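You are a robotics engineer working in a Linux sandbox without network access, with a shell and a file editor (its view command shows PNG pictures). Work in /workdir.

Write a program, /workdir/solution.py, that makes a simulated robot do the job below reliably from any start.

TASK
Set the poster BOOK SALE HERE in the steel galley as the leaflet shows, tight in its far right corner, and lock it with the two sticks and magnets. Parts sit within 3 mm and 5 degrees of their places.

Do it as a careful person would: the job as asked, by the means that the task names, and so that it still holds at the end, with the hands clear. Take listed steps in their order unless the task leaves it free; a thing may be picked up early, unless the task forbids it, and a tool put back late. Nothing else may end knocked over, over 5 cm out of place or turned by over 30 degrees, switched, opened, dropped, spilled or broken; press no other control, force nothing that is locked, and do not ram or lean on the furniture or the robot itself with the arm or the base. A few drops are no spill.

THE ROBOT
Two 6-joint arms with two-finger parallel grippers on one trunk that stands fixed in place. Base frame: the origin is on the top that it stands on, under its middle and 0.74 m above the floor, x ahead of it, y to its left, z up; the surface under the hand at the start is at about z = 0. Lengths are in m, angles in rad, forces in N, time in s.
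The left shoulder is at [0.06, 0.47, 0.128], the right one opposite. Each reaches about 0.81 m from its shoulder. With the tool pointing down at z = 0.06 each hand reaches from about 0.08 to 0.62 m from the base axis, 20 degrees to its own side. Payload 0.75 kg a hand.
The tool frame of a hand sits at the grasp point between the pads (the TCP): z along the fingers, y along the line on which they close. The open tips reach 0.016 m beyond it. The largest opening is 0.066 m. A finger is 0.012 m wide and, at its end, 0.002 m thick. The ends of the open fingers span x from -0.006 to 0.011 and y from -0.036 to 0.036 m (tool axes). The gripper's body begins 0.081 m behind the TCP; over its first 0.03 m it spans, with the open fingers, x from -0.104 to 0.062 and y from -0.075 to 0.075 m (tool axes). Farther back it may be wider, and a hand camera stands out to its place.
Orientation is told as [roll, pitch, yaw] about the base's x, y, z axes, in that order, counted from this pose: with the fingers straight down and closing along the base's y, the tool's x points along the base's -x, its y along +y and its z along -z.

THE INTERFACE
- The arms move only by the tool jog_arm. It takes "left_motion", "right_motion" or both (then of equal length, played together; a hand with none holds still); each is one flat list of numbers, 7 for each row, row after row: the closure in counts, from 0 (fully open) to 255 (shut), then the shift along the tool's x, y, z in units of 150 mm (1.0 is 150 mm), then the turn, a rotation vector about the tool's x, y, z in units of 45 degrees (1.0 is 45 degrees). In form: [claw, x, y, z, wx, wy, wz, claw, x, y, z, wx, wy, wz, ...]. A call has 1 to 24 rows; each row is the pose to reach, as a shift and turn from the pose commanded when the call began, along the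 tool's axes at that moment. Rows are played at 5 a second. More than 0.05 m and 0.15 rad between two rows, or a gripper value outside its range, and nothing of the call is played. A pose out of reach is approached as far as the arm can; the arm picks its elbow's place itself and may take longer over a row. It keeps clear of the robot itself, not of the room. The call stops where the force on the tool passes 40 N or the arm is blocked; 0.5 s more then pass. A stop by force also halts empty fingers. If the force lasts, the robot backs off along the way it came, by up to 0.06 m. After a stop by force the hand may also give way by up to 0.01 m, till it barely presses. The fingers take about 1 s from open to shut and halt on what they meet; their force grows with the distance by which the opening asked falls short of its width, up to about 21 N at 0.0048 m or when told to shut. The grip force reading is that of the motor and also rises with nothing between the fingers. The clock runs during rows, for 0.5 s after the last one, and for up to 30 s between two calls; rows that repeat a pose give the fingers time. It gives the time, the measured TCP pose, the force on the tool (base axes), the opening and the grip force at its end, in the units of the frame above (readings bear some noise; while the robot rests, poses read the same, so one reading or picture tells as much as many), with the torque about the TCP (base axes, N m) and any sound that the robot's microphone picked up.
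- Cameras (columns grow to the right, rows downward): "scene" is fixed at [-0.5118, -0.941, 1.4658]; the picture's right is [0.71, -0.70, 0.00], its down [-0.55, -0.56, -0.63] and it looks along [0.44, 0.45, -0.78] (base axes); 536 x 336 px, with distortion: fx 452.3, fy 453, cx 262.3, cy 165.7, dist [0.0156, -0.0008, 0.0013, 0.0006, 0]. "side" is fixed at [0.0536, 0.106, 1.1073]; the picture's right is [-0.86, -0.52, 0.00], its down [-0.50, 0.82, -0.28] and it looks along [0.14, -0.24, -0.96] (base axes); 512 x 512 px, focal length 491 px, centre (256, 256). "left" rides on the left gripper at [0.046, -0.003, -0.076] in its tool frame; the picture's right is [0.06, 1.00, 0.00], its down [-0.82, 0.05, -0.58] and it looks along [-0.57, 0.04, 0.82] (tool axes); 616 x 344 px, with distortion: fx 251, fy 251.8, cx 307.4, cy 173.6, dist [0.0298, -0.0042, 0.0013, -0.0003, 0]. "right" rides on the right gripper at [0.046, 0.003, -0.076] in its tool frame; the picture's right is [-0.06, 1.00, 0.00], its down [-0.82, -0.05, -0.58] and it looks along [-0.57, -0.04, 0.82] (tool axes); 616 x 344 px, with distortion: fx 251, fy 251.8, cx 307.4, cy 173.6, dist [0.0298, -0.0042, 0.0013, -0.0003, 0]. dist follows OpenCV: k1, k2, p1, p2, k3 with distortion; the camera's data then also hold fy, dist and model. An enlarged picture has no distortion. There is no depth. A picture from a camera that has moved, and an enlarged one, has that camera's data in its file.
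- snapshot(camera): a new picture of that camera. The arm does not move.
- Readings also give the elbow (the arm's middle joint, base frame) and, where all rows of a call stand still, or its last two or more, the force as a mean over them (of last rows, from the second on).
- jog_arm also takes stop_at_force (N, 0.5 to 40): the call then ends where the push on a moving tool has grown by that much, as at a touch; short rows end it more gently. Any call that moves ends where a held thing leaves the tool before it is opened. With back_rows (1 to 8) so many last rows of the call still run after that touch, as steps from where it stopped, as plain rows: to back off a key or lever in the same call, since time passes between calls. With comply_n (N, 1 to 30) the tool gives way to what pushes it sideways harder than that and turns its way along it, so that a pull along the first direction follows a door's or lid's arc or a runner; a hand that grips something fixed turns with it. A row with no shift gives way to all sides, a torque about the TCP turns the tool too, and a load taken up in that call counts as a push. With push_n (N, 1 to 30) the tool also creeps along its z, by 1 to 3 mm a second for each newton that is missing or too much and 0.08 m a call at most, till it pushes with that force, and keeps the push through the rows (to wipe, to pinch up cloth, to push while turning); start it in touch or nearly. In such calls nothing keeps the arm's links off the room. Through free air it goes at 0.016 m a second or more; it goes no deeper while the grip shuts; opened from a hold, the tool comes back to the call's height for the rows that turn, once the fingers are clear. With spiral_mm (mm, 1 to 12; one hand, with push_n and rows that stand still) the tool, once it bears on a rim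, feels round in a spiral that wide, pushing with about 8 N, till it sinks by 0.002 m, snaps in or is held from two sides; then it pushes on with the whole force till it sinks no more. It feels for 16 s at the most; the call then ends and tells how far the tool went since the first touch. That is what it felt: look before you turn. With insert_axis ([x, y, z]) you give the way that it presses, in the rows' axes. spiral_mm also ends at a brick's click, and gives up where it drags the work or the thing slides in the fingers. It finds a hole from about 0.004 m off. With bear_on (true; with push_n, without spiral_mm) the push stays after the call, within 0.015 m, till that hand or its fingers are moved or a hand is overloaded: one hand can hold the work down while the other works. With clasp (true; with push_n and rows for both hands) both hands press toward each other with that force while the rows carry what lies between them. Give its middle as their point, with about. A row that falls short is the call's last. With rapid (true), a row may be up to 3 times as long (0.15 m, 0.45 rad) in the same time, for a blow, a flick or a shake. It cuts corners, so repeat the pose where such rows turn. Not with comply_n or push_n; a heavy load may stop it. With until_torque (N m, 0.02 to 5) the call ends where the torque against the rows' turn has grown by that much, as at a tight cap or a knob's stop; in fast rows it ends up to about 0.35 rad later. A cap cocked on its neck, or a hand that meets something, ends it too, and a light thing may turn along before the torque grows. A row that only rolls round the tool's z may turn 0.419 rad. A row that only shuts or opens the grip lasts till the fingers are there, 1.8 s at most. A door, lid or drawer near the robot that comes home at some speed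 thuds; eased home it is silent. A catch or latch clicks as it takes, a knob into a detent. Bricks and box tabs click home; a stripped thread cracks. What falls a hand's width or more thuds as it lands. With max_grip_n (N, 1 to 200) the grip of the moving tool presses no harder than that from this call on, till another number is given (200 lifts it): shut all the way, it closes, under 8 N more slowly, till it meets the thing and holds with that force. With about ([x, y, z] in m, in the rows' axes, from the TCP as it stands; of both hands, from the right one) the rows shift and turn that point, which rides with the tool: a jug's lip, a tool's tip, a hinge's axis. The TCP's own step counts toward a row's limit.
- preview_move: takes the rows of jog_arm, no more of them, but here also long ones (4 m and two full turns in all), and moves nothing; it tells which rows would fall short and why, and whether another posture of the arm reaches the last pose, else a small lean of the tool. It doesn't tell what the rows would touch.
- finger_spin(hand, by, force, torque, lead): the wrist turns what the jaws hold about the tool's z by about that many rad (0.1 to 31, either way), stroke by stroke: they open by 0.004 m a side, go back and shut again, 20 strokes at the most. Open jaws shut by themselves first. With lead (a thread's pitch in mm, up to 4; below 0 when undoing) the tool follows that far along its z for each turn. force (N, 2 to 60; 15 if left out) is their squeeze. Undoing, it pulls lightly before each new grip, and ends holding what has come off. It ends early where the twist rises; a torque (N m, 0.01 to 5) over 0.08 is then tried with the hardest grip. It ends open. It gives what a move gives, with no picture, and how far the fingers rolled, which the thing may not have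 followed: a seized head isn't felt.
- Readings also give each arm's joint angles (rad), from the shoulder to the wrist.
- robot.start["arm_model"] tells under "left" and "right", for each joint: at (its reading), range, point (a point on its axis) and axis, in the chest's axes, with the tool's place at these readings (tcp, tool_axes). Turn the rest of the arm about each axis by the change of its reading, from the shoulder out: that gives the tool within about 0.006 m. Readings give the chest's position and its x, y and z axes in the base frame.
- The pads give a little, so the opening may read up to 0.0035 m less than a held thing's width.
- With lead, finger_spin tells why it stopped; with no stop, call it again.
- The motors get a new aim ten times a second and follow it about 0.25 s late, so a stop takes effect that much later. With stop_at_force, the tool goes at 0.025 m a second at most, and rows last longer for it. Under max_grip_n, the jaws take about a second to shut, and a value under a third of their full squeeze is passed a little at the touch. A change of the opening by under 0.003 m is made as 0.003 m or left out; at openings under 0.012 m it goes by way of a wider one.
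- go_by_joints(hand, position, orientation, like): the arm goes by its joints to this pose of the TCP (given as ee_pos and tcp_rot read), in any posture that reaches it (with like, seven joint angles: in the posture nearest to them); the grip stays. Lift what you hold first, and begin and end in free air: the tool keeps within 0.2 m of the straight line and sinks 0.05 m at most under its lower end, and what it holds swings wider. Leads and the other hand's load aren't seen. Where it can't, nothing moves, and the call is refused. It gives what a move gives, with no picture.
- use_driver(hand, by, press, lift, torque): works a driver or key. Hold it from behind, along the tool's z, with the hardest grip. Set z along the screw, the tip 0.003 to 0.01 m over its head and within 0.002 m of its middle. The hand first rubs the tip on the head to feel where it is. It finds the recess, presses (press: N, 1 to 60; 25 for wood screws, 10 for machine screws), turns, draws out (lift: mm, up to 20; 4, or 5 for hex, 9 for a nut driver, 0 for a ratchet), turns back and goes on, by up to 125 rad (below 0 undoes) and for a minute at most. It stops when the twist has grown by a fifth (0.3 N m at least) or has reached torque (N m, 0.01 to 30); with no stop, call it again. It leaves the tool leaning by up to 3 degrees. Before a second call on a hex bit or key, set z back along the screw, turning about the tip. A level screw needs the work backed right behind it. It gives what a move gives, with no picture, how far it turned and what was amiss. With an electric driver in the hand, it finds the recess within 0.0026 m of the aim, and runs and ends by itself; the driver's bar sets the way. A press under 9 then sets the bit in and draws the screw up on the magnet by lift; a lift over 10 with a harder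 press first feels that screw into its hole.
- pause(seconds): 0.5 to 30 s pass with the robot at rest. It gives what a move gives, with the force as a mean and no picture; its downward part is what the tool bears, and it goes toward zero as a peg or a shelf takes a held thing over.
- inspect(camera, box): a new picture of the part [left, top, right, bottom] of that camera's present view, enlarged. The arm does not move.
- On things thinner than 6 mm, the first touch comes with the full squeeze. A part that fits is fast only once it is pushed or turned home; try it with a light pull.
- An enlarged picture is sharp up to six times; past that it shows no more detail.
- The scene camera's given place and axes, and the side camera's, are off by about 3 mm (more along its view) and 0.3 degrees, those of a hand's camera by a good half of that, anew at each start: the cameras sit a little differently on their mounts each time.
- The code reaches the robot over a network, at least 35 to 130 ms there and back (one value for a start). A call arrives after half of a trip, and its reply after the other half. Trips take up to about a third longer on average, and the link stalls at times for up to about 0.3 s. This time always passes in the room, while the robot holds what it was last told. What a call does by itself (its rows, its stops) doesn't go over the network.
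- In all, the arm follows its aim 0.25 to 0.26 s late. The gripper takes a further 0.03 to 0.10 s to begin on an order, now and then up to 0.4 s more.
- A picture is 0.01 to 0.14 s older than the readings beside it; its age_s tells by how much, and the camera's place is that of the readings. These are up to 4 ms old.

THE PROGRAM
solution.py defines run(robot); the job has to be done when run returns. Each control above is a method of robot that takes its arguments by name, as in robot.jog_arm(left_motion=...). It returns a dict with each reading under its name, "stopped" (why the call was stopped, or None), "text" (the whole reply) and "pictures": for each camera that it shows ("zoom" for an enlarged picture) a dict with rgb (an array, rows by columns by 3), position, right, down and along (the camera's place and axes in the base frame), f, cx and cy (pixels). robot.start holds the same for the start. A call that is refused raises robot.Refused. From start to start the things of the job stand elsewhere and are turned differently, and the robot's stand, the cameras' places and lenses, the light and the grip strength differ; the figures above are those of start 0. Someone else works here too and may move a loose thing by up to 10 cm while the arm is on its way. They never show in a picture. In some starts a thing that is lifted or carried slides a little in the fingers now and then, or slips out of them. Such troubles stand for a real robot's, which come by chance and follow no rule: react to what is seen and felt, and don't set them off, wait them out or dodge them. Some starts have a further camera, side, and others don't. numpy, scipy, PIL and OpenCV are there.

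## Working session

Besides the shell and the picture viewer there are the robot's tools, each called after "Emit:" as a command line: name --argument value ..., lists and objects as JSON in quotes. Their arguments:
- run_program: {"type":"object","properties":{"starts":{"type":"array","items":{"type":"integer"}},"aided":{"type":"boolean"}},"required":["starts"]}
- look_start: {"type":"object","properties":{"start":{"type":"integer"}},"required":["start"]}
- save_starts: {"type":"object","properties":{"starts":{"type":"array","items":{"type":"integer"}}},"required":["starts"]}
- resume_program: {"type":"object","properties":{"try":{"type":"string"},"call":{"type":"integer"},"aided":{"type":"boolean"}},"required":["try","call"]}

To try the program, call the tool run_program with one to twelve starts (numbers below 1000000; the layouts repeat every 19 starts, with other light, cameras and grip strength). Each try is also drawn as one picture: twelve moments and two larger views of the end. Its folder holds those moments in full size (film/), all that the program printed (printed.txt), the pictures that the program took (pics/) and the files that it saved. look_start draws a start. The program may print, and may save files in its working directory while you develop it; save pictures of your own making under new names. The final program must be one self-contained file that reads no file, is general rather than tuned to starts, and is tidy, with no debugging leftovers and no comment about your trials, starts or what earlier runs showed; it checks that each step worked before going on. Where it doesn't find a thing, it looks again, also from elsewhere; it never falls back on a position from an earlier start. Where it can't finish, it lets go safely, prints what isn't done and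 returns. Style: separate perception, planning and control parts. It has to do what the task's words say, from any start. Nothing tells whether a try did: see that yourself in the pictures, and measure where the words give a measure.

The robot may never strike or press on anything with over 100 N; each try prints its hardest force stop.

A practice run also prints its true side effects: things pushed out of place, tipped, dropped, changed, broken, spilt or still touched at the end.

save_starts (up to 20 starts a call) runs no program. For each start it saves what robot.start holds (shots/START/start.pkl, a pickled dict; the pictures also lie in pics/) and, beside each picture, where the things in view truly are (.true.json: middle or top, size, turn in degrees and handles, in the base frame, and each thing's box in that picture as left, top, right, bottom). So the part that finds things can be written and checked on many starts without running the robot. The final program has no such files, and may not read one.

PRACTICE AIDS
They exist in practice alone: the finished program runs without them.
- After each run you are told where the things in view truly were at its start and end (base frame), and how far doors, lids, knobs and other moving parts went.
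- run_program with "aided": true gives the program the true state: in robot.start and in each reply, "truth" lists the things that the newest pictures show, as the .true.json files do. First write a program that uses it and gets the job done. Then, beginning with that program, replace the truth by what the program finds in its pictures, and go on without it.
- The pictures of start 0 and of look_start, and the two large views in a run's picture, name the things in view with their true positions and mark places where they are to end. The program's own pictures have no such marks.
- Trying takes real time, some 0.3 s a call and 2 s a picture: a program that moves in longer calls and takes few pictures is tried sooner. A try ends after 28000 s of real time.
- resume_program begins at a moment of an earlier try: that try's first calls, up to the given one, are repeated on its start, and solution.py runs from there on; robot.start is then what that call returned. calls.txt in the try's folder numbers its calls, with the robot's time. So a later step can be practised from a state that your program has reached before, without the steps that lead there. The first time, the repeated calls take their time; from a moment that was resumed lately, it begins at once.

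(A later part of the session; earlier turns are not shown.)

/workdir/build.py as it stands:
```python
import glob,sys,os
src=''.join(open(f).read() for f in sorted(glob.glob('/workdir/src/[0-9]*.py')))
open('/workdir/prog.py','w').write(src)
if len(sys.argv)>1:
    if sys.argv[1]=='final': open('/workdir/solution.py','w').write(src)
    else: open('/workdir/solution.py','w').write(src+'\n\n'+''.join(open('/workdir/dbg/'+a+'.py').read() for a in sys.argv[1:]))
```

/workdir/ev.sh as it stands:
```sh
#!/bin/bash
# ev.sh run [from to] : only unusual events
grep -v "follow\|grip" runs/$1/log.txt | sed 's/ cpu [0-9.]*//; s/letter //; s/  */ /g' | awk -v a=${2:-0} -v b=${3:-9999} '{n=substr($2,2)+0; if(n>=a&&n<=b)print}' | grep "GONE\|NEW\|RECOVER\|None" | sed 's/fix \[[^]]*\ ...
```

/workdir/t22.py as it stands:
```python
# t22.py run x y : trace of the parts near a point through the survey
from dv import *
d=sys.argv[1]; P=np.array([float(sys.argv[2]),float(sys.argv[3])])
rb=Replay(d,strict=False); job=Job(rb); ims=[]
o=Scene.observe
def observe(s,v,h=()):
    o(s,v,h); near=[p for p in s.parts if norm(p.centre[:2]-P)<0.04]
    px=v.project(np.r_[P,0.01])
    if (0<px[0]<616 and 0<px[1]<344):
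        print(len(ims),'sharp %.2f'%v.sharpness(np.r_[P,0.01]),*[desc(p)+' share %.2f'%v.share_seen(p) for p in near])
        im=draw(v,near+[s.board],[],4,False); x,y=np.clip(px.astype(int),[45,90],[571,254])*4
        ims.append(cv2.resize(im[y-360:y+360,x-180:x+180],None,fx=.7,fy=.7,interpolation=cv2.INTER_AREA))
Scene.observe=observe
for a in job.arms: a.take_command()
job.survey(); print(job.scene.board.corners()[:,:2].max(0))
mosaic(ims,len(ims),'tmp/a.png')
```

```bash
cd /workdir; (python t20.py runs/016_start{48,57,58,60,63,65,68,70,72,73,74,75} > tmp/r1.txt 2>&1 &); python t20.py runs/019_start{0,1,2,3,4,5,6,7,8,9,10,11} > tmp/r2.txt 2>&1; sleep 15; cat tmp/r1.txt tmp/r2.txt | sed 's/\[[^]]*\] \[[^]]*\] t/t/' | cut -c1-190; python build.py rec full; awk 'length>120' prog.py
```

```text
016_start48 t27 extra mag F mag P
016_start57 t31 extra P mag F mag
016_start58 t27 extra P mag F mag!
016_start60 t40 extra P mag F mag OFF O dy2 t3/27 OFF side stick dy0 t90/0
016_start63 t24 extra P mag F mag
016_start65 t21 extra F P mag mag
016_start68 t22 extra P F mag mag
016_start70 t30 extra P F mag mag
016_start72 t21 extra P mag F mag
016_start73 t23 extra P F mag mag OFF H dy-179 t1/0
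016_start74 t23 extra P mag F mag
019_start0 t33 extra P str mag F mag str MISS strip [0.45 0.18 0.02]
019_start1 t24 extra P mag F mag!
019_start2 t27 extra P F mag mag mag!
019_start3 t35 extra P mag F mag OFF O dy3 t2/27 OFF side stick dy1 t90/0
019_start4 t19 extra P mag F mag
019_start5 t24 extra F F mag mag
019_start6 t23 extra P mag F mag
019_start7 t20 extra F F mag mag
019_start8 t22 extra F P mag mag
019_start9 t23 extra P mag F mag
019_start10 t19 extra P mag F mag
019_start11 t24 extra F P mag mag
```

```bash
cd /workdir; for s in 0 2; do grep galley runs/019_start$s/log.txt | grep -o "\(strip\|magnet\)([^)]*)" | paste -s; ./ev.sh 019_start$s | head -8; done; python t22.py runs/019_start0 0.449 0.177 | grep -v "share 0.00" | cut -c1-200
```

```text
strip(465 177 37 y8 t9 s0.60 b0.3)	magnet(367 276 23 y-172 t0 s0.93 b0.0)	strip(488 -1 16 y108 t2 s0.99 b0.9)	magnet(372 -439 23 y-77 t0 s0.67 b0.0)	strip(437 191 44 y8 t3 s0.83 b0.6)
[0 p0 t0] RECOVER None
[187 p52 t320] look l GONE strip(437 191 44 y8 t3 s0.07 b0.6) 
[904 p210 t1676] plan None None
[904 p210 t1676] RECOVER None
strip(378 353 17 y21 t0 s0.96 b0.7)	magnet(435 405 45 y-178 t2 s0.40 b0.0)	strip(434 435 17 y-3 t0 s0.77 b0.3)	magnet(377 -341 24 y-48 t3 s0.79 b0.0)	magnet(442 398 18 y3 t114 s0.53 b0.0)
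[0 p0 t0] RECOVER None
[174 p50 t298] look l GONE magnet(435 405 45 y-178 t2 s0.31 b0.0) GONE magnet(442 398 18 y3 t114 s0.19 b0.0) NEW magnet(447 405 25 y3 t2 s0.75 b0.0) 
[741 p173 t1418] plan None None
[741 p173 t1418] RECOVER None
0 sharp 0.36 strip(483 179 19 y6 t4 s0.83 b0.0) share 0.62
1 sharp 0.35 strip(483 179 19 y6 t4 s0.83 b0.0) share 0.69
2 sharp 0.36 strip(483 179 19 y6 t4 s0.83 b0.0) share 0.69 strip(437 157 36 y-168 t8 s0.92 b0.0) share 1.00
3 sharp 0.38 strip(483 179 19 y6 t4 s0.83 b0.0) share 0.69 strip(438 158 32 y-169 t9 s0.85 b0.4) share 0.85
4 sharp 0.22 strip(483 179 19 y6 t4 s0.40 b0.0) share 1.00 strip(441 153 26 y-163 t9 s0.69 b0.4) share 1.00
6 sharp 0.31 strip(483 179 19 y6 t4 s0.40 b0.0) share 0.85 strip(441 153 26 y-163 t9 s0.69 b0.4) share 1.00
7 sharp 0.25 strip(483 179 19 y6 t4 s0.40 b0.0) share 0.31 strip(441 153 26 y-163 t9 s0.69 b0.4) share 0.79
8 sharp 0.60 strip(480 180 21 y8 t5 s0.67 b0.0) share 1.00 strip(438 173 37 y8 t2 s0.87 b0.0) share 1.00
9 sharp 0.61 strip(479 180 21 y8 t5 s0.71 b0.2) share 1.00 strip(439 173 36 y8 t2 s0.89 b0.0) share 1.00
10 sharp 0.62 strip(479 180 21 y8 t5 s0.72 b0.2) share 1.00 strip(439 173 35 y8 t2 s0.90 b0.0) share 1.00
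12 sharp 0.64 strip(479 179 21 y7 t4 s0.60 b0.2) share 1.00 strip(430 166 36 y8 t4 s0.92 b0.0) share 0.57
13 sharp 0.63 strip(460 180 51 y8 t9 s0.60 b0.3) share 1.00 strip(426 178 70 y7 t13 s0.65 b0.2) share 1.00
15 sharp 0.51 strip(460 180 51 y8 t9 s0.60 b0.3) share 0.40 strip(429 186 67 y-1 t11 s0.51 b0.2) share 0.50
16 sharp 0.43 strip(460 180 51 y8 t9 s0.60 b0.3) share 0.60 strip(432 205 58 y5 t10 s0.74 b0.2) share 0.79
17 sharp 0.35 strip(460 180 51 y8 t9 s0.60 b0.3) share 0.87 strip(432 205 58 y5 t10 s0.74 b0.2) share 1.00
18 sharp 0.29 strip(460 180 51 y8 t9 s0.60 b0.3) share 1.00 strip(432 205 58 y5 t10 s0.74 b0.2) share 1.00
[0.51 0.33]
```

Emit:
run_program --starts '[84,88,89,90,91,92,93,94,95,96,97,98]'

```text
start 84: the program ran to its end; ended at 1344 s after 652 calls; force stops 0; side effects: none; picture: runs/020_start84/film.png
truly, at the start (base frame, m): letter b block middle [0.169, -0.297, 0.012], turned 39.0 degrees; letter o block middle [0.222, 0.458, 0.021], turned -6.0 degrees; letter o block middle [0.333, -0.154, 0.021], turned -88.0 degrees; letter k block middle [0.286, 0.269, 0.021], turned 138.0 degrees; thin spacing strip middle [0.521, 0.213, 0.008], turned -89.0 degrees; letter s block middle [0.255, -0.154, 0.021], turned -90.0 degrees; letter a block middle [0.386, 0.404, 0.021], turned 71.0 degrees; letter l block middle [0.423, 0.225, 0.021], turned 151.0 degrees; letter e block middle [0.169, 0.128, 0.012], turned -143.0 degrees; thin spacing strip middle [0.379, 0.462, 0.017], turned -168.0 degrees; letter h block middle [0.493, 0.436, 0.021], turned 107.0 degrees; letter e block middle [0.228, -0.23, 0.021], turned -21.0 degrees; letter r block middle [0.172, -0.111, 0.012], turned 96.0 degrees; letter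 e block middle [0.333, -0.259, 0.021], turned 22.0 degrees; long side stick middle [0.405, -0.145, 0.017], turned -90.0 degrees; short foot stick middle [0.445, -0.121, 0.017], turned 86.0 degrees
truly, at the end (base frame, m): letter b block middle [0.419, -0.016, 0.025], turned -90.0 degrees; letter o block middle [0.419, 0.014, 0.025], turned 90.0 degrees; letter o block middle [0.419, 0.044, 0.025], turned -90.0 degrees; letter k block middle [0.418, 0.074, 0.025], turned -90.0 degrees; thin spacing strip middle [0.344, 0.029, 0.021], turned -90.0 degrees; letter s block middle [0.369, -0.016, 0.025], turned -90.0 degrees; letter a block middle [0.369, 0.014, 0.025], turned -90.0 degrees; letter l block middle [0.369, 0.044, 0.025], turned -90.0 degrees; letter e block middle [0.368, 0.074, 0.025], turned -90.0 degrees; thin spacing strip middle [0.394, 0.029, 0.021], turned 90.0 degrees; letter h block middle [0.319, -0.016, 0.025], turned -90.0 degrees; letter e block middle [0.318, 0.074, 0.025], turned -90.0 degrees; letter r block middle [0.319, 0.044, 0.025], turned -90.0 degrees; letter e block middle [0.319, 0.014, 0.025], turned -90.0 degrees; long side stick middle [0.369, 0.099, 0.021], turned 0.0 degrees; short foot stick middle [0.288, 0.028, 0.021], turned 90.0 degrees
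The poster is set and locked.
wall 2728 cpu 102 calls 652 pics 150 MB 159

start 88: the program ran to its end; ended at 1221 s after 658 calls; force stops 0; side effects: none; picture: runs/020_start88/film.png
truly, at the start (base frame, m): letter b block middle [0.226, -0.364, 0.018], turned 53.0 degrees; letter o block middle [0.262, 0.291, 0.021], turned -106.0 degrees; letter o block middle [0.289, -0.283, 0.021], turned -31.0 degrees; letter k block middle [0.165, 0.318, 0.012], turned 177.0 degrees; thin spacing strip middle [0.5, 0.286, 0.017], turned -108.0 degrees; letter s block middle [0.173, -0.089, 0.012], turned 102.0 degrees; letter a block middle [0.518, 0.131, 0.018], turned 157.0 degrees; letter l block middle [0.399, 0.472, 0.021], turned -116.0 degrees; letter e block middle [0.181, 0.213, 0.012], turned 62.0 degrees; thin spacing strip middle [0.45, 0.265, 0.017], turned -90.0 degrees; letter h block middle [0.4, 0.411, 0.021], turned 131.0 degrees; letter e block middle [0.166, 0.015, 0.012], turned 83.0 degrees; letter r block middle [0.234, -0.122, 0.021], turned 2.0 degrees; letter e block middle [0.371, -0.26, 0.021], turned -25.0 degrees; long side stick middle [0.405, -0.145, 0.017], turned -90.0 degrees; short foot stick middle [0.466, -0.26, 0.017], turned -64.0 degrees
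truly, at the end (base frame, m): letter b block middle [0.418, -0.017, 0.025], turned -90.0 degrees; letter o block middle [0.419, 0.013, 0.025], turned 90.0 degrees; letter o block middle [0.419, 0.043, 0.025], turned -90.0 degrees; letter k block middle [0.419, 0.073, 0.025], turned -90.0 degrees; thin spacing strip middle [0.344, 0.028, 0.021], turned 90.0 degrees; letter s block middle [0.368, -0.017, 0.025], turned -90.0 degrees; letter a block middle [0.369, 0.013, 0.025], turned -90.0 degrees; letter l block middle [0.369, 0.043, 0.025], turned -90.0 degrees; letter e block middle [0.319, 0.073, 0.025], turned -90.0 degrees; thin spacing strip middle [0.394, 0.028, 0.021], turned 90.0 degrees; letter h block middle [0.319, -0.017, 0.025], turned -90.0 degrees; letter e block middle [0.369, 0.073, 0.025], turned -90.0 degrees; letter r block middle [0.319, 0.043, 0.025], turned -90.0 degrees; letter e block middle [0.319, 0.013, 0.025], turned -90.0 degrees; long side stick middle [0.369, 0.098, 0.021], turned 180.0 degrees; short foot stick middle [0.288, 0.027, 0.021], turned -90.0 degrees
Setback: stopped in row 6 (left hand): the held thing left the tool; the commanded pose is now the measured one
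Setback: stopped in row 8 (left hand): the held thing left the tool; the commanded pose is now the measured one
The poster is set and locked.
wall 2599 cpu 97 calls 658 pics 154 MB 159

start 89: the program ran to its end; ended at 1376 s after 703 calls; force stops 0; side effects: none; picture: runs/020_start89/film.png
truly, at the start (base frame, m): letter b block middle [0.192, -0.353, 0.016], turned -10.0 degrees; letter o block middle [0.258, 0.359, 0.021], turned 9.0 degrees; letter o block middle [0.322, -0.315, 0.021], turned -178.0 degrees; letter k block middle [0.169, 0.27, 0.012], turned 80.0 degrees; thin spacing strip middle [0.467, 0.199, 0.017], turned -156.0 degrees; letter s block middle [0.175, -0.281, 0.012], turned -56.0 degrees; letter a block middle [0.508, 0.306, 0.021], turned 15.0 degrees; letter l block middle [0.408, 0.276, 0.021], turned 105.0 degrees; letter e block middle [0.199, 0.12, 0.018], turned 36.0 degrees; thin spacing strip middle [0.496, 0.08, 0.017], turned -64.0 degrees; letter h block middle [0.312, 0.307, 0.021], turned -97.0 degrees; letter e block middle [0.141, -0.069, 0.012], turned 15.0 degrees; letter r block middle [0.266, -0.166, 0.021], turned -94.0 degrees; letter e block middle [0.487, -0.427, 0.021], turned -137.0 degrees; long side stick middle [0.405, -0.245, 0.017], turned -90.0 degrees; short foot stick middle [0.482, -0.226, 0.017], turned -81.0 degrees
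truly, at the end (base frame, m): letter b block middle [0.419, -0.116, 0.025], turned -90.0 degrees; letter o block middle [0.418, -0.056, 0.025], turned 90.0 degrees; letter o block middle [0.419, -0.086, 0.025], turned 90.0 degrees; letter k block middle [0.418, -0.026, 0.025], turned -90.0 degrees; thin spacing strip middle [0.393, -0.071, 0.021], turned 90.0 degrees; letter s block middle [0.369, -0.116, 0.025], turned -90.0 degrees; letter a block middle [0.369, -0.086, 0.025], turned -90.0 degrees; letter l block middle [0.368, -0.056, 0.025], turned -90.0 degrees; letter e block middle [0.318, -0.026, 0.025], turned -90.0 degrees; thin spacing strip middle [0.343, -0.071, 0.021], turned -90.0 degrees; letter h block middle [0.319, -0.116, 0.025], turned -90.0 degrees; letter e block middle [0.368, -0.026, 0.025], turned -90.0 degrees; letter r block middle [0.318, -0.056, 0.025], turned -90.0 degrees; letter e block middle [0.319, -0.086, 0.025], turned -90.0 degrees; long side stick middle [0.369, -0.001, 0.021], turned 0.0 degrees; short foot stick middle [0.288, -0.073, 0.021], turned -90.0 degrees
The poster is set and locked.
wall 2826 cpu 101 calls 703 pics 169 MB 159

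start 90: the program ran to its end; ended at 1276 s after 666 calls; force stops 0; side effects: none; picture: runs/020_start90/film.png
truly, at the start (base frame, m): letter b block middle [0.2, -0.431, 0.018], turned -83.0 degrees; letter o block middle [0.227, 0.363, 0.021], turned 102.0 degrees; letter o block middle [0.444, -0.45, 0.021], turned 113.0 degrees; letter k block middle [0.169, 0.224, 0.012], turned 90.0 degrees; thin spacing strip middle [0.405, 0.165, 0.017], turned -90.0 degrees; letter s block middle [0.255, -0.197, 0.021], turned 165.0 degrees; letter a block middle [0.453, 0.233, 0.021], turned 1.0 degrees; letter l block middle [0.337, 0.206, 0.021], turned 161.0 degrees; letter e block middle [0.2, 0.142, 0.017], turned -2.0 degrees; thin spacing strip middle [0.48, 0.123, 0.017], turned -23.0 degrees; letter h block middle [0.337, 0.104, 0.021], turned 100.0 degrees; letter e block middle [0.191, -0.349, 0.017], turned 45.0 degrees; letter r block middle [0.176, -0.286, 0.012], turned -53.0 degrees; letter e block middle [0.299, -0.26, 0.021], turned -143.0 degrees; long side stick middle [0.405, -0.245, 0.017], turned -90.0 degrees; short foot stick middle [0.46, -0.245, 0.017], turned -90.0 degrees
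truly, at the end (base frame, m): letter b block middle [0.419, -0.117, 0.025], turned -90.0 degrees; letter o block middle [0.419, -0.057, 0.025], turned -90.0 degrees; letter o block middle [0.419, -0.087, 0.025], turned -90.0 degrees; letter k block middle [0.419, -0.027, 0.025], turned -90.0 degrees; thin spacing strip middle [0.394, -0.072, 0.021], turned -90.0 degrees; letter s block middle [0.369, -0.117, 0.025], turned -90.0 degrees; letter a block middle [0.369, -0.087, 0.025], turned -90.0 degrees; letter l block middle [0.369, -0.057, 0.025], turned -90.0 degrees; letter e block middle [0.319, -0.027, 0.025], turned -90.0 degrees; thin spacing strip middle [0.344, -0.072, 0.021], turned -90.0 degrees; letter h block middle [0.319, -0.117, 0.025], turned -90.0 degrees; letter e block middle [0.369, -0.027, 0.025], turned -90.0 degrees; letter r block middle [0.319, -0.057, 0.025], turned -90.0 degrees; letter e block middle [0.319, -0.087, 0.025], turned -90.0 degrees; long side stick middle [0.37, -0.002, 0.021], turned 0.0 degrees; short foot stick middle [0.288, -0.072, 0.021], turned -90.0 degrees
The poster is set and locked.
wall 2780 cpu 94 calls 666 pics 147 MB 158

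start 91: the program ran to its end; ended at 1202 s after 641 calls; force stops 0; side effects: none; picture: runs/020_start91/film.png
truly, at the start (base frame, m): letter b block middle [0.25, -0.344, 0.021], turned -170.0 degrees; letter o block middle [0.14, 0.097, 0.012], turned 113.0 degrees; letter o block middle [0.331, -0.35, 0.021], turned 130.0 degrees; letter k block middle [0.171, 0.261, 0.012], turned -140.0 degrees; thin spacing strip middle [0.37, 0.309, 0.017], turned -179.0 degrees; letter s block middle [0.237, -0.275, 0.021], turned 106.0 degrees; letter a block middle [0.333, 0.269, 0.021], turned 4.0 degrees; letter l block middle [0.5, 0.104, 0.021], turned -12.0 degrees; letter e block middle [0.255, 0.121, 0.021], turned -92.0 degrees; thin spacing strip middle [0.514, 0.201, 0.016], turned -147.0 degrees; letter h block middle [0.293, 0.197, 0.021], turned -100.0 degrees; letter e block middle [0.167, -0.351, 0.012], turned -32.0 degrees; letter r block middle [0.194, -0.189, 0.017], turned 154.0 degrees; letter e block middle [0.392, -0.468, 0.017], turned -178.0 degrees; long side stick middle [0.405, -0.245, 0.017], turned -90.0 degrees; short foot stick middle [0.458, -0.274, 0.017], turned 79.0 degrees
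truly, at the end (base frame, m): letter b block middle [0.419, -0.116, 0.025], turned -90.0 degrees; letter o block middle [0.418, -0.056, 0.025], turned 90.0 degrees; letter o block middle [0.418, -0.086, 0.025], turned -90.0 degrees; letter k block middle [0.418, -0.026, 0.025], turned -90.0 degrees; thin spacing strip middle [0.343, -0.071, 0.021], turned 90.0 degrees; letter s block middle [0.369, -0.116, 0.025], turned -90.0 degrees; letter a block middle [0.368, -0.086, 0.025], turned -90.0 degrees; letter l block middle [0.368, -0.056, 0.025], turned -90.0 degrees; letter e block middle [0.318, -0.086, 0.025], turned -90.0 degrees; thin spacing strip middle [0.393, -0.071, 0.021], turned 90.0 degrees; letter h block middle [0.319, -0.116, 0.025], turned -90.0 degrees; letter e block middle [0.318, -0.026, 0.025], turned -90.0 degrees; letter r block middle [0.318, -0.056, 0.025], turned -90.0 degrees; letter e block middle [0.368, -0.026, 0.025], turned -90.0 degrees; long side stick middle [0.369, -0.001, 0.021], turned 0.0 degrees; short foot stick middle [0.287, -0.072, 0.021], turned 90.0 degrees
The poster is set and locked.
wall 2606 cpu 99 calls 641 pics 149 MB 159

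start 92: the program ran to its end; ended at 1206 s after 665 calls; force stops 0; side effects: none; picture: runs/020_start92/film.png
truly, at the start (base frame, m): letter b block middle [0.175, -0.393, 0.012], turned 140.0 degrees; letter o block middle [0.169, 0.299, 0.012], turned 78.0 degrees; letter o block middle [0.441, -0.403, 0.021], turned 88.0 degrees; letter k block middle [0.238, 0.14, 0.021], turned 177.0 degrees; thin spacing strip middle [0.511, 0.272, 0.017], turned -160.0 degrees; letter s block middle [0.266, -0.347, 0.021], turned -97.0 degrees; letter a block middle [0.486, -0.036, 0.021], turned 76.0 degrees; letter l block middle [0.356, 0.086, 0.021], turned 3.0 degrees; letter e block middle [0.173, 0.086, 0.012], turned -83.0 degrees; thin spacing strip middle [0.481, 0.101, 0.017], turned -100.0 degrees; letter h block middle [0.391, 0.33, 0.021], turned 12.0 degrees; letter e block middle [0.188, -0.116, 0.016], turned -155.0 degrees; letter r block middle [0.179, -0.296, 0.012], turned 175.0 degrees; letter e block middle [0.362, -0.526, 0.017], turned -23.0 degrees; long side stick middle [0.425, -0.297, 0.017], turned -92.0 degrees; short foot stick middle [0.487, -0.267, 0.017], turned 74.0 degrees
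truly, at the end (base frame, m): letter b block middle [0.419, -0.166, 0.025], turned -90.0 degrees; letter o block middle [0.419, -0.106, 0.025], turned 90.0 degrees; letter o block middle [0.419, -0.136, 0.025], turned 90.0 degrees; letter k block middle [0.418, -0.076, 0.025], turned -90.0 degrees; thin spacing strip middle [0.394, -0.121, 0.021], turned -90.0 degrees; letter s block middle [0.369, -0.166, 0.025], turned -90.0 degrees; letter a block middle [0.369, -0.136, 0.025], turned -90.0 degrees; letter l block middle [0.369, -0.106, 0.025], turned -90.0 degrees; letter e block middle [0.318, -0.076, 0.025], turned -90.0 degrees; thin spacing strip middle [0.344, -0.121, 0.021], turned -90.0 degrees; letter h block middle [0.319, -0.166, 0.025], turned -90.0 degrees; letter e block middle [0.368, -0.076, 0.025], turned -90.0 degrees; letter r block middle [0.318, -0.106, 0.025], turned -90.0 degrees; letter e block middle [0.319, -0.136, 0.025], turned -90.0 degrees; long side stick middle [0.369, -0.051, 0.021], turned -180.0 degrees; short foot stick middle [0.287, -0.122, 0.021], turned 90.0 degrees
The poster is set and locked.
wall 2571 cpu 95 calls 665 pics 153 MB 158

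start 93: the program ran to its end; ended at 1176 s after 598 calls; force stops 0; side effects: none; picture: runs/020_start93/film.png
truly, at the start (base frame, m): letter b block middle [0.174, -0.334, 0.012], turned -10.0 degrees; letter o block middle [0.166, 0.363, 0.012], turned 101.0 degrees; letter o block middle [0.388, -0.348, 0.021], turned -88.0 degrees; letter k block middle [0.175, 0.21, 0.012], turned 53.0 degrees; thin spacing strip middle [0.517, 0.138, 0.016], turned -35.0 degrees; letter s block middle [0.255, -0.254, 0.021], turned -90.0 degrees; letter a block middle [0.333, 0.393, 0.019], turned -52.0 degrees; letter l block middle [0.367, 0.276, 0.021], turned -32.0 degrees; letter e block middle [0.186, 0.128, 0.016], turned -106.0 degrees; thin spacing strip middle [0.494, -0.015, 0.017], turned 72.0 degrees; letter h block middle [0.387, 0.111, 0.021], turned -84.0 degrees; letter e block middle [0.254, -0.397, 0.021], turned -38.0 degrees; letter r block middle [0.175, -0.19, 0.012], turned 115.0 degrees; letter e block middle [0.443, -0.401, 0.021], turned -7.0 degrees; long side stick middle [0.405, -0.245, 0.017], turned -90.0 degrees; short foot stick middle [0.481, -0.157, 0.017], turned 75.0 degrees
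truly, at the end (base frame, m): letter b block middle [0.419, -0.116, 0.025], turned -90.0 degrees; letter o block middle [0.419, -0.056, 0.025], turned -90.0 degrees; letter o block middle [0.419, -0.086, 0.025], turned -90.0 degrees; letter k block middle [0.419, -0.026, 0.025], turned -90.0 degrees; thin spacing strip middle [0.344, -0.071, 0.021], turned -90.0 degrees; letter s block middle [0.369, -0.116, 0.025], turned -90.0 degrees; letter a block middle [0.369, -0.086, 0.025], turned -90.0 degrees; letter l block middle [0.369, -0.056, 0.025], turned -90.0 degrees; letter e block middle [0.319, -0.026, 0.025], turned -90.0 degrees; thin spacing strip middle [0.394, -0.071, 0.021], turned 90.0 degrees; letter h block middle [0.319, -0.116, 0.025], turned -90.0 degrees; letter e block middle [0.319, -0.086, 0.025], turned -90.0 degrees; letter r block middle [0.319, -0.056, 0.025], turned -90.0 degrees; letter e block middle [0.369, -0.026, 0.025], turned -90.0 degrees; long side stick middle [0.37, -0.001, 0.021], turned 0.0 degrees; short foot stick middle [0.288, -0.072, 0.021], turned 90.0 degrees
The poster is set and locked.
wall 2462 cpu 98 calls 598 pics 147 MB 160

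start 94: the program ran to its end; ended at 1196 s after 614 calls; force stops 0; side effects: none; picture: runs/020_start94/film.png
truly, at the start (base frame, m): letter b block middle [0.168, -0.315, 0.012], turned -111.0 degrees; letter o block middle [0.277, 0.348, 0.021], turned -8.0 degrees; letter o block middle [0.358, -0.267, 0.021], turned 107.0 degrees; letter k block middle [0.056, 0.092, 0.012], turned 118.0 degrees; thin spacing strip middle [0.405, 0.165, 0.017], turned -90.0 degrees; letter s block middle [0.192, -0.235, 0.012], turned -6.0 degrees; letter a block middle [0.488, 0.001, 0.021], turned 139.0 degrees; letter l block middle [0.495, 0.293, 0.021], turned -162.0 degrees; letter e block middle [0.182, 0.02, 0.012], turned 146.0 degrees; thin spacing strip middle [0.499, 0.155, 0.017], turned 62.0 degrees; letter h block middle [0.333, 0.121, 0.021], turned -86.0 degrees; letter e block middle [0.132, -0.08, 0.012], turned 50.0 degrees; letter r block middle [0.255, -0.191, 0.021], turned -88.0 degrees; letter e block middle [0.395, -0.365, 0.021], turned 37.0 degrees; long side stick middle [0.405, -0.245, 0.017], turned -90.0 degrees; short foot stick middle [0.48, -0.339, 0.017], turned -69.0 degrees
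truly, at the end (base frame, m): letter b block middle [0.418, -0.116, 0.025], turned -90.0 degrees; letter o block middle [0.418, -0.057, 0.025], turned 90.0 degrees; letter o block middle [0.418, -0.087, 0.025], turned -90.0 degrees; letter k block middle [0.418, -0.027, 0.025], turned -90.0 degrees; thin spacing strip middle [0.393, -0.072, 0.021], turned -90.0 degrees; letter s block middle [0.368, -0.117, 0.025], turned -90.0 degrees; letter a block middle [0.368, -0.087, 0.025], turned -90.0 degrees; letter l block middle [0.368, -0.057, 0.025], turned -90.0 degrees; letter e block middle [0.318, -0.027, 0.025], turned -90.0 degrees; thin spacing strip middle [0.343, -0.072, 0.021], turned 90.0 degrees; letter h block middle [0.318, -0.117, 0.025], turned -90.0 degrees; letter e block middle [0.368, -0.027, 0.025], turned -90.0 degrees; letter r block middle [0.318, -0.057, 0.025], turned -90.0 degrees; letter e block middle [0.318, -0.087, 0.025], turned -90.0 degrees; long side stick middle [0.369, -0.002, 0.021], turned 0.0 degrees; short foot stick middle [0.287, -0.072, 0.021], turned -90.0 degrees
The poster is set and locked.
wall 2554 cpu 93 calls 614 pics 147 MB 159

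start 95: the program ran to its end; ended at 1306 s after 700 calls; force stops 0; side effects: none; picture: runs/020_start95/film.png
truly, at the start (base frame, m): letter b block middle [0.214, -0.514, 0.018], turned -48.0 degrees; letter o block middle [0.165, 0.277, 0.012], turned -160.0 degrees; letter o block middle [0.486, -0.431, 0.021], turned 97.0 degrees; letter k block middle [0.255, 0.134, 0.021], turned -93.0 degrees; thin spacing strip middle [0.492, 0.001, 0.017], turned -72.0 degrees; letter s block middle [0.17, -0.23, 0.012], turned 46.0 degrees; letter a block middle [0.397, 0.342, 0.019], turned -168.0 degrees; letter l block middle [0.316, 0.163, 0.021], turned -116.0 degrees; letter e block middle [0.176, 0.031, 0.012], turned -133.0 degrees; thin spacing strip middle [0.449, 0.177, 0.017], turned -172.0 degrees; letter h block middle [0.496, 0.228, 0.021], turned 149.0 degrees; letter e block middle [0.229, -0.432, 0.021], turned -124.0 degrees; letter r block middle [0.236, -0.23, 0.021], turned 49.0 degrees; letter e block middle [0.379, -0.514, 0.018], turned 84.0 degrees; long side stick middle [0.405, -0.295, 0.017], turned -90.0 degrees; short foot stick middle [0.492, -0.257, 0.017], turned -89.0 degrees
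truly, at the end (base frame, m): letter b block middle [0.419, -0.166, 0.025], turned -90.0 degrees; letter o block middle [0.419, -0.106, 0.025], turned 90.0 degrees; letter o block middle [0.419, -0.136, 0.025], turned 90.0 degrees; letter k block middle [0.419, -0.076, 0.025], turned -90.0 degrees; thin spacing strip middle [0.344, -0.121, 0.021], turned -90.0 degrees; letter s block middle [0.369, -0.166, 0.025], turned -90.0 degrees; letter a block middle [0.369, -0.136, 0.025], turned -90.0 degrees; letter l block middle [0.369, -0.106, 0.025], turned -90.0 degrees; letter e block middle [0.319, -0.136, 0.025], turned -90.0 degrees; thin spacing strip middle [0.394, -0.121, 0.021], turned -90.0 degrees; letter h block middle [0.319, -0.166, 0.025], turned -90.0 degrees; letter e block middle [0.319, -0.076, 0.025], turned -90.0 degrees; letter r block middle [0.319, -0.106, 0.025], turned -90.0 degrees; letter e block middle [0.369, -0.076, 0.025], turned -90.0 degrees; long side stick middle [0.369, -0.051, 0.021], turned 0.0 degrees; short foot stick middle [0.288, -0.122, 0.021], turned -90.0 degrees
The poster is set and locked.
wall 2810 cpu 128 calls 700 pics 174 MB 159

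start 96: the program ran to its end; ended at 1478 s after 775 calls; force stops 0; side effects: none; picture: runs/020_start96/film.png
truly, at the start (base frame, m): letter b block middle [0.137, -0.113, 0.012], turned 33.0 degrees; letter o block middle [0.166, 0.276, 0.012], turned 139.0 degrees; letter o block middle [0.339, -0.396, 0.021], turned -25.0 degrees; letter k block middle [0.199, 0.375, 0.018], turned 41.0 degrees; thin spacing strip middle [0.405, 0.165, 0.017], turned -90.0 degrees; letter s block middle [0.256, -0.238, 0.021], turned 22.0 degrees; letter a block middle [0.336, 0.212, 0.021], turned 45.0 degrees; letter l block middle [0.365, 0.36, 0.021], turned -50.0 degrees; letter e block middle [0.238, 0.135, 0.021], turned 75.0 degrees; thin spacing strip middle [0.5, 0.151, 0.017], turned -99.0 degrees; letter h block middle [0.357, 0.273, 0.021], turned 7.0 degrees; letter e block middle [0.186, -0.317, 0.016], turned -107.0 degrees; letter r block middle [0.271, -0.171, 0.021], turned 103.0 degrees; letter e block middle [0.427, -0.416, 0.021], turned 171.0 degrees; long side stick middle [0.405, -0.245, 0.017], turned -90.0 degrees; short foot stick middle [0.46, -0.245, 0.017], turned -90.0 degrees
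truly, at the end (base frame, m): letter b block middle [0.419, -0.116, 0.025], turned -90.0 degrees; letter o block middle [0.419, -0.056, 0.025], turned -90.0 degrees; letter o block middle [0.419, -0.086, 0.025], turned -90.0 degrees; letter k block middle [0.419, -0.026, 0.025], turned -90.0 degrees; thin spacing strip middle [0.394, -0.071, 0.021], turned -90.0 degrees; letter s block middle [0.369, -0.116, 0.025], turned -90.0 degrees; letter a block middle [0.369, -0.086, 0.025], turned -90.0 degrees; letter l block middle [0.369, -0.056, 0.025], turned -90.0 degrees; letter e block middle [0.319, -0.026, 0.025], turned -90.0 degrees; thin spacing strip middle [0.344, -0.071, 0.021], turned -90.0 degrees; letter h block middle [0.319, -0.116, 0.025], turned -90.0 degrees; letter e block middle [0.319, -0.086, 0.025], turned -90.0 degrees; letter r block middle [0.319, -0.056, 0.025], turned -90.0 degrees; letter e block middle [0.369, -0.026, 0.025], turned -90.0 degrees; long side stick middle [0.369, -0.001, 0.021], turned 0.0 degrees; short foot stick middle [0.288, -0.072, 0.021], turned -90.0 degrees
Setback: the grasp missed
The poster is set and locked.
wall 3033 cpu 111 calls 775 pics 185 MB 158

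start 97: the program ran to its end; ended at 1331 s after 698 calls; force stops 0; side effects: none; picture: runs/020_start97/film.png
truly, at the start (base frame, m): letter b block middle [0.215, -0.276, 0.021], turned 24.0 degrees; letter o block middle [0.217, 0.417, 0.021], turned -180.0 degrees; letter o block middle [0.358, -0.211, 0.021], turned 77.0 degrees; letter k block middle [0.089, 0.213, 0.012], turned 133.0 degrees; thin spacing strip middle [0.383, 0.352, 0.017], turned -160.0 degrees; letter s block middle [0.275, -0.147, 0.021], turned 30.0 degrees; letter a block middle [0.508, 0.233, 0.021], turned 87.0 degrees; letter l block middle [0.514, 0.17, 0.02], turned 123.0 degrees; letter e block middle [0.254, 0.203, 0.021], turned -113.0 degrees; thin spacing strip middle [0.44, 0.433, 0.017], turned 176.0 degrees; letter h block middle [0.325, 0.478, 0.021], turned 91.0 degrees; letter e block middle [0.163, 0.076, 0.012], turned -144.0 degrees; letter r block middle [0.195, -0.101, 0.017], turned 127.0 degrees; letter e block middle [0.463, -0.349, 0.021], turned 154.0 degrees; long side stick middle [0.405, -0.145, 0.017], turned -90.0 degrees; short foot stick middle [0.46, -0.131, 0.017], turned -111.0 degrees
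truly, at the end (base frame, m): letter b block middle [0.418, -0.016, 0.025], turned -90.0 degrees; letter o block middle [0.418, 0.014, 0.025], turned -90.0 degrees; letter o block middle [0.418, 0.044, 0.025], turned 90.0 degrees; letter k block middle [0.418, 0.074, 0.025], turned -90.0 degrees; thin spacing strip middle [0.393, 0.029, 0.021], turned 90.0 degrees; letter s block middle [0.368, -0.016, 0.025], turned -90.0 degrees; letter a block middle [0.368, 0.014, 0.025], turned -90.0 degrees; letter l block middle [0.368, 0.044, 0.025], turned -90.0 degrees; letter e block middle [0.368, 0.074, 0.025], turned -90.0 degrees; thin spacing strip middle [0.343, 0.029, 0.021], turned 90.0 degrees; letter h block middle [0.318, -0.016, 0.025], turned -90.0 degrees; letter e block middle [0.318, 0.014, 0.025], turned -90.0 degrees; letter r block middle [0.318, 0.044, 0.025], turned -90.0 degrees; letter e block middle [0.318, 0.074, 0.025], turned -90.0 degrees; long side stick middle [0.369, 0.099, 0.021], turned -180.0 degrees; short foot stick middle [0.287, 0.028, 0.021], turned -90.0 degrees
Setback: stopped in row 5 (left hand): the held thing left the tool; the commanded pose is now the measured one
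The poster is set and locked.
wall 2811 cpu 105 calls 698 pics 164 MB 158

start 98: the program ran to its end; ended at 1259 s after 669 calls; force stops 0; side effects: none; picture: runs/020_start98/film.png
truly, at the start (base frame, m): letter b block middle [0.218, -0.307, 0.021], turned 18.0 degrees; letter o block middle [0.217, 0.395, 0.017], turned 93.0 degrees; letter o block middle [0.312, -0.283, 0.021], turned 89.0 degrees; letter k block middle [0.146, -0.087, 0.012], turned 52.0 degrees; thin spacing strip middle [0.481, 0.02, 0.017], turned 79.0 degrees; letter s block middle [0.255, -0.254, 0.021], turned -90.0 degrees; letter a block middle [0.322, 0.347, 0.021], turned -167.0 degrees; letter l block middle [0.386, 0.342, 0.021], turned -170.0 degrees; letter e block middle [0.282, 0.113, 0.021], turned -21.0 degrees; thin spacing strip middle [0.505, 0.344, 0.017], turned -51.0 degrees; letter h block middle [0.5, 0.124, 0.021], turned 88.0 degrees; letter e block middle [0.127, -0.191, 0.012], turned 172.0 degrees; letter r block middle [0.218, -0.193, 0.021], turned 19.0 degrees; letter e block middle [0.346, -0.35, 0.021], turned -79.0 degrees; long side stick middle [0.385, -0.219, 0.017], turned -93.0 degrees; short foot stick middle [0.468, -0.334, 0.017], turned -101.0 degrees
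truly, at the end (base frame, m): letter b block middle [0.419, -0.118, 0.025], turned -90.0 degrees; letter o block middle [0.419, -0.058, 0.025], turned -90.0 degrees; letter o block middle [0.419, -0.088, 0.025], turned 90.0 degrees; letter k block middle [0.419, -0.028, 0.025], turned -90.0 degrees; thin spacing strip middle [0.394, -0.073, 0.021], turned 90.0 degrees; letter s block middle [0.369, -0.118, 0.025], turned -90.0 degrees; letter a block middle [0.369, -0.088, 0.025], turned -90.0 degrees; letter l block middle [0.369, -0.058, 0.025], turned -90.0 degrees; letter e block middle [0.319, -0.028, 0.025], turned -90.0 degrees; thin spacing strip middle [0.344, -0.073, 0.021], turned 90.0 degrees; letter h block middle [0.319, -0.117, 0.025], turned -90.0 degrees; letter e block middle [0.369, -0.028, 0.025], turned -90.0 degrees; letter r block middle [0.319, -0.058, 0.025], turned -90.0 degrees; letter e block middle [0.319, -0.088, 0.025], turned -90.0 degrees; long side stick middle [0.369, -0.003, 0.021], turned 0.0 degrees; short foot stick middle [0.288, -0.072, 0.021], turned -90.0 degrees
The poster is set and locked.
wall 2692 cpu 108 calls 669 pics 157 MB 159
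```

```bash
cd /workdir; ls runs/020_start96/film | tail -4; cat fm.py | cut -c1-200; for d in runs/020*; do echo $(basename $d) $(grep " look " $d/log.txt | tail -1 | sed 's/.*|//') acts $(grep -c "magnet FETCH.*cost 0" $d/log.txt); done; python - <<'E'
import cv2,glob
im=cv2.imread('runs/020_start96/film.png'); print(im.shape)
for f in sorted(glob.glob('runs/020_start96/film/*'))[-3:]: print(f,cv2.imread(f).shape)
E
```

```text
08_901s.png
09_1055s.png
10_1301s.png
11_1478s.png
# fm.py run... : fresh fit of sticks and magnets at every look of the magnet phase
from dv import *
import re
for r in sys.argv[1:]:
    d=glob.glob('runs/'+r)[0]; L=load_looks(d); print('==',r); sl=leaflet_steps()
    acts={}; last=None
    for line in open(d+'/log.txt'):
        m=re.match(r'\[\d+ p(\d+)',line)
        if not m: continue
        if ' plan ' in line: last=re.sub(r' cost.*','',line.split(' plan ')[1].strip())
        if ' grip 0 ' in line: acts.setdefault(int(m[1]),[]).append('PICK '+last)
        elif ' F gap' in line: acts.setdefault(int(m[1]),[]).append('PRESS '+last)
    on=False
    for n,l in L.items():
        sc,shot,load=restore(l); v=shot.view()
        on=on or (load and load.kind=='magnet')
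        if not on: continue
        if load: sc.measure_load(v,shot.model.true_pose(shot.q),load)
        for _ in range(3): sc.doubt_everything()
        E=v.T; sc.observe(v); F=v.T@inv(E); p0=apply(sc.galley.T,[-.1,.08,0])
        f=occupants(sc,sl)
        print(n,l['hand'][0],'fix',((apply(F,p0)-p0)*1e3).round(1)[:2],*['%s %.1f %.1f %.0f;'%(k.name[4:10],*misfit(sc,k,f[k])[:2]*1e3,misfit(sc,k,f[k])[5]/DEG) for k in sl[-5:] if k in f and np.trace
        for a in acts.get(n+1,[]): print('      ',a)
020_start84 side 0.4 0.0 0.3 s0.80; magn -0.0 -1.4 0.0 s0.80; magn 1.1 1.1 -0.6 s0.78; acts 4
020_start88 side -0.6 -0.2 -0.1 s0.92; magn -0.8 -1.7 -0.5 s0.71; magn 0.4 0.5 0.2 s0.78; acts 4
020_start89 side 0.1 0.4 -0.3 s0.87; magn 0.1 1.8 -0.1 s0.81; magn 2.2 0.8 -0.1 s0.79; acts 4
020_start90 side 0.1 -0.1 -0.2 s0.62; magn -0.1 1.0 -0.2 s0.73; magn 2.1 0.1 -0.1 s0.85; acts 3
020_start91 side -0.1 0.1 -0.1 s0.85; magn -0.4 0.0 0.0 s0.81; magn 0.4 -0.2 -0.7 s0.75; acts 3
020_start92 side 0.1 -0.3 -0.1 s0.87; magn -1.3 0.1 0.2 s0.83; magn 1.5 0.1 -0.2 s0.79; acts 2
020_start93 side 0.2 0.4 0.0 s0.88; magn -0.4 -0.5 -0.2 s0.84; magn -0.6 -0.8 -0.1 s0.83; acts 3
020_start94 side -0.0 0.3 0.0 s0.93; magn -0.3 0.0 -0.0 s0.77; magn -0.9 -1.0 -0.1 s0.76; acts 3
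020_start95 side 0.1 -0.0 0.1 s0.82; magn 0.1 -1.1 -0.0 s0.76; magn -0.0 -0.1 -0.9 s0.73; acts 2
020_start96 side -0.2 -0.1 -0.0 s0.57; magn -0.2 1.0 0.0 s0.75; magn -0.5 0.3 -0.0 s0.87; acts 2
020_start97 side 0.2 -0.1 0.4 s0.82; magn -1.0 1.3 -0.0 s0.90; magn -2.0 0.8 -0.0 s0.81; acts 5
020_start98 side -0.4 0.2 -0.2 s0.67; magn -0.4 0.1 0.1 s0.68; magn 0.1 0.9 -0.3 s0.95; acts 3
(1000, 1280, 3)
runs/020_start96/film/09_1055s.png (400, 640, 3)
runs/020_start96/film/10_1301s.png (400, 640, 3)
runs/020_start96/film/11_1478s.png (400, 640, 3)
```

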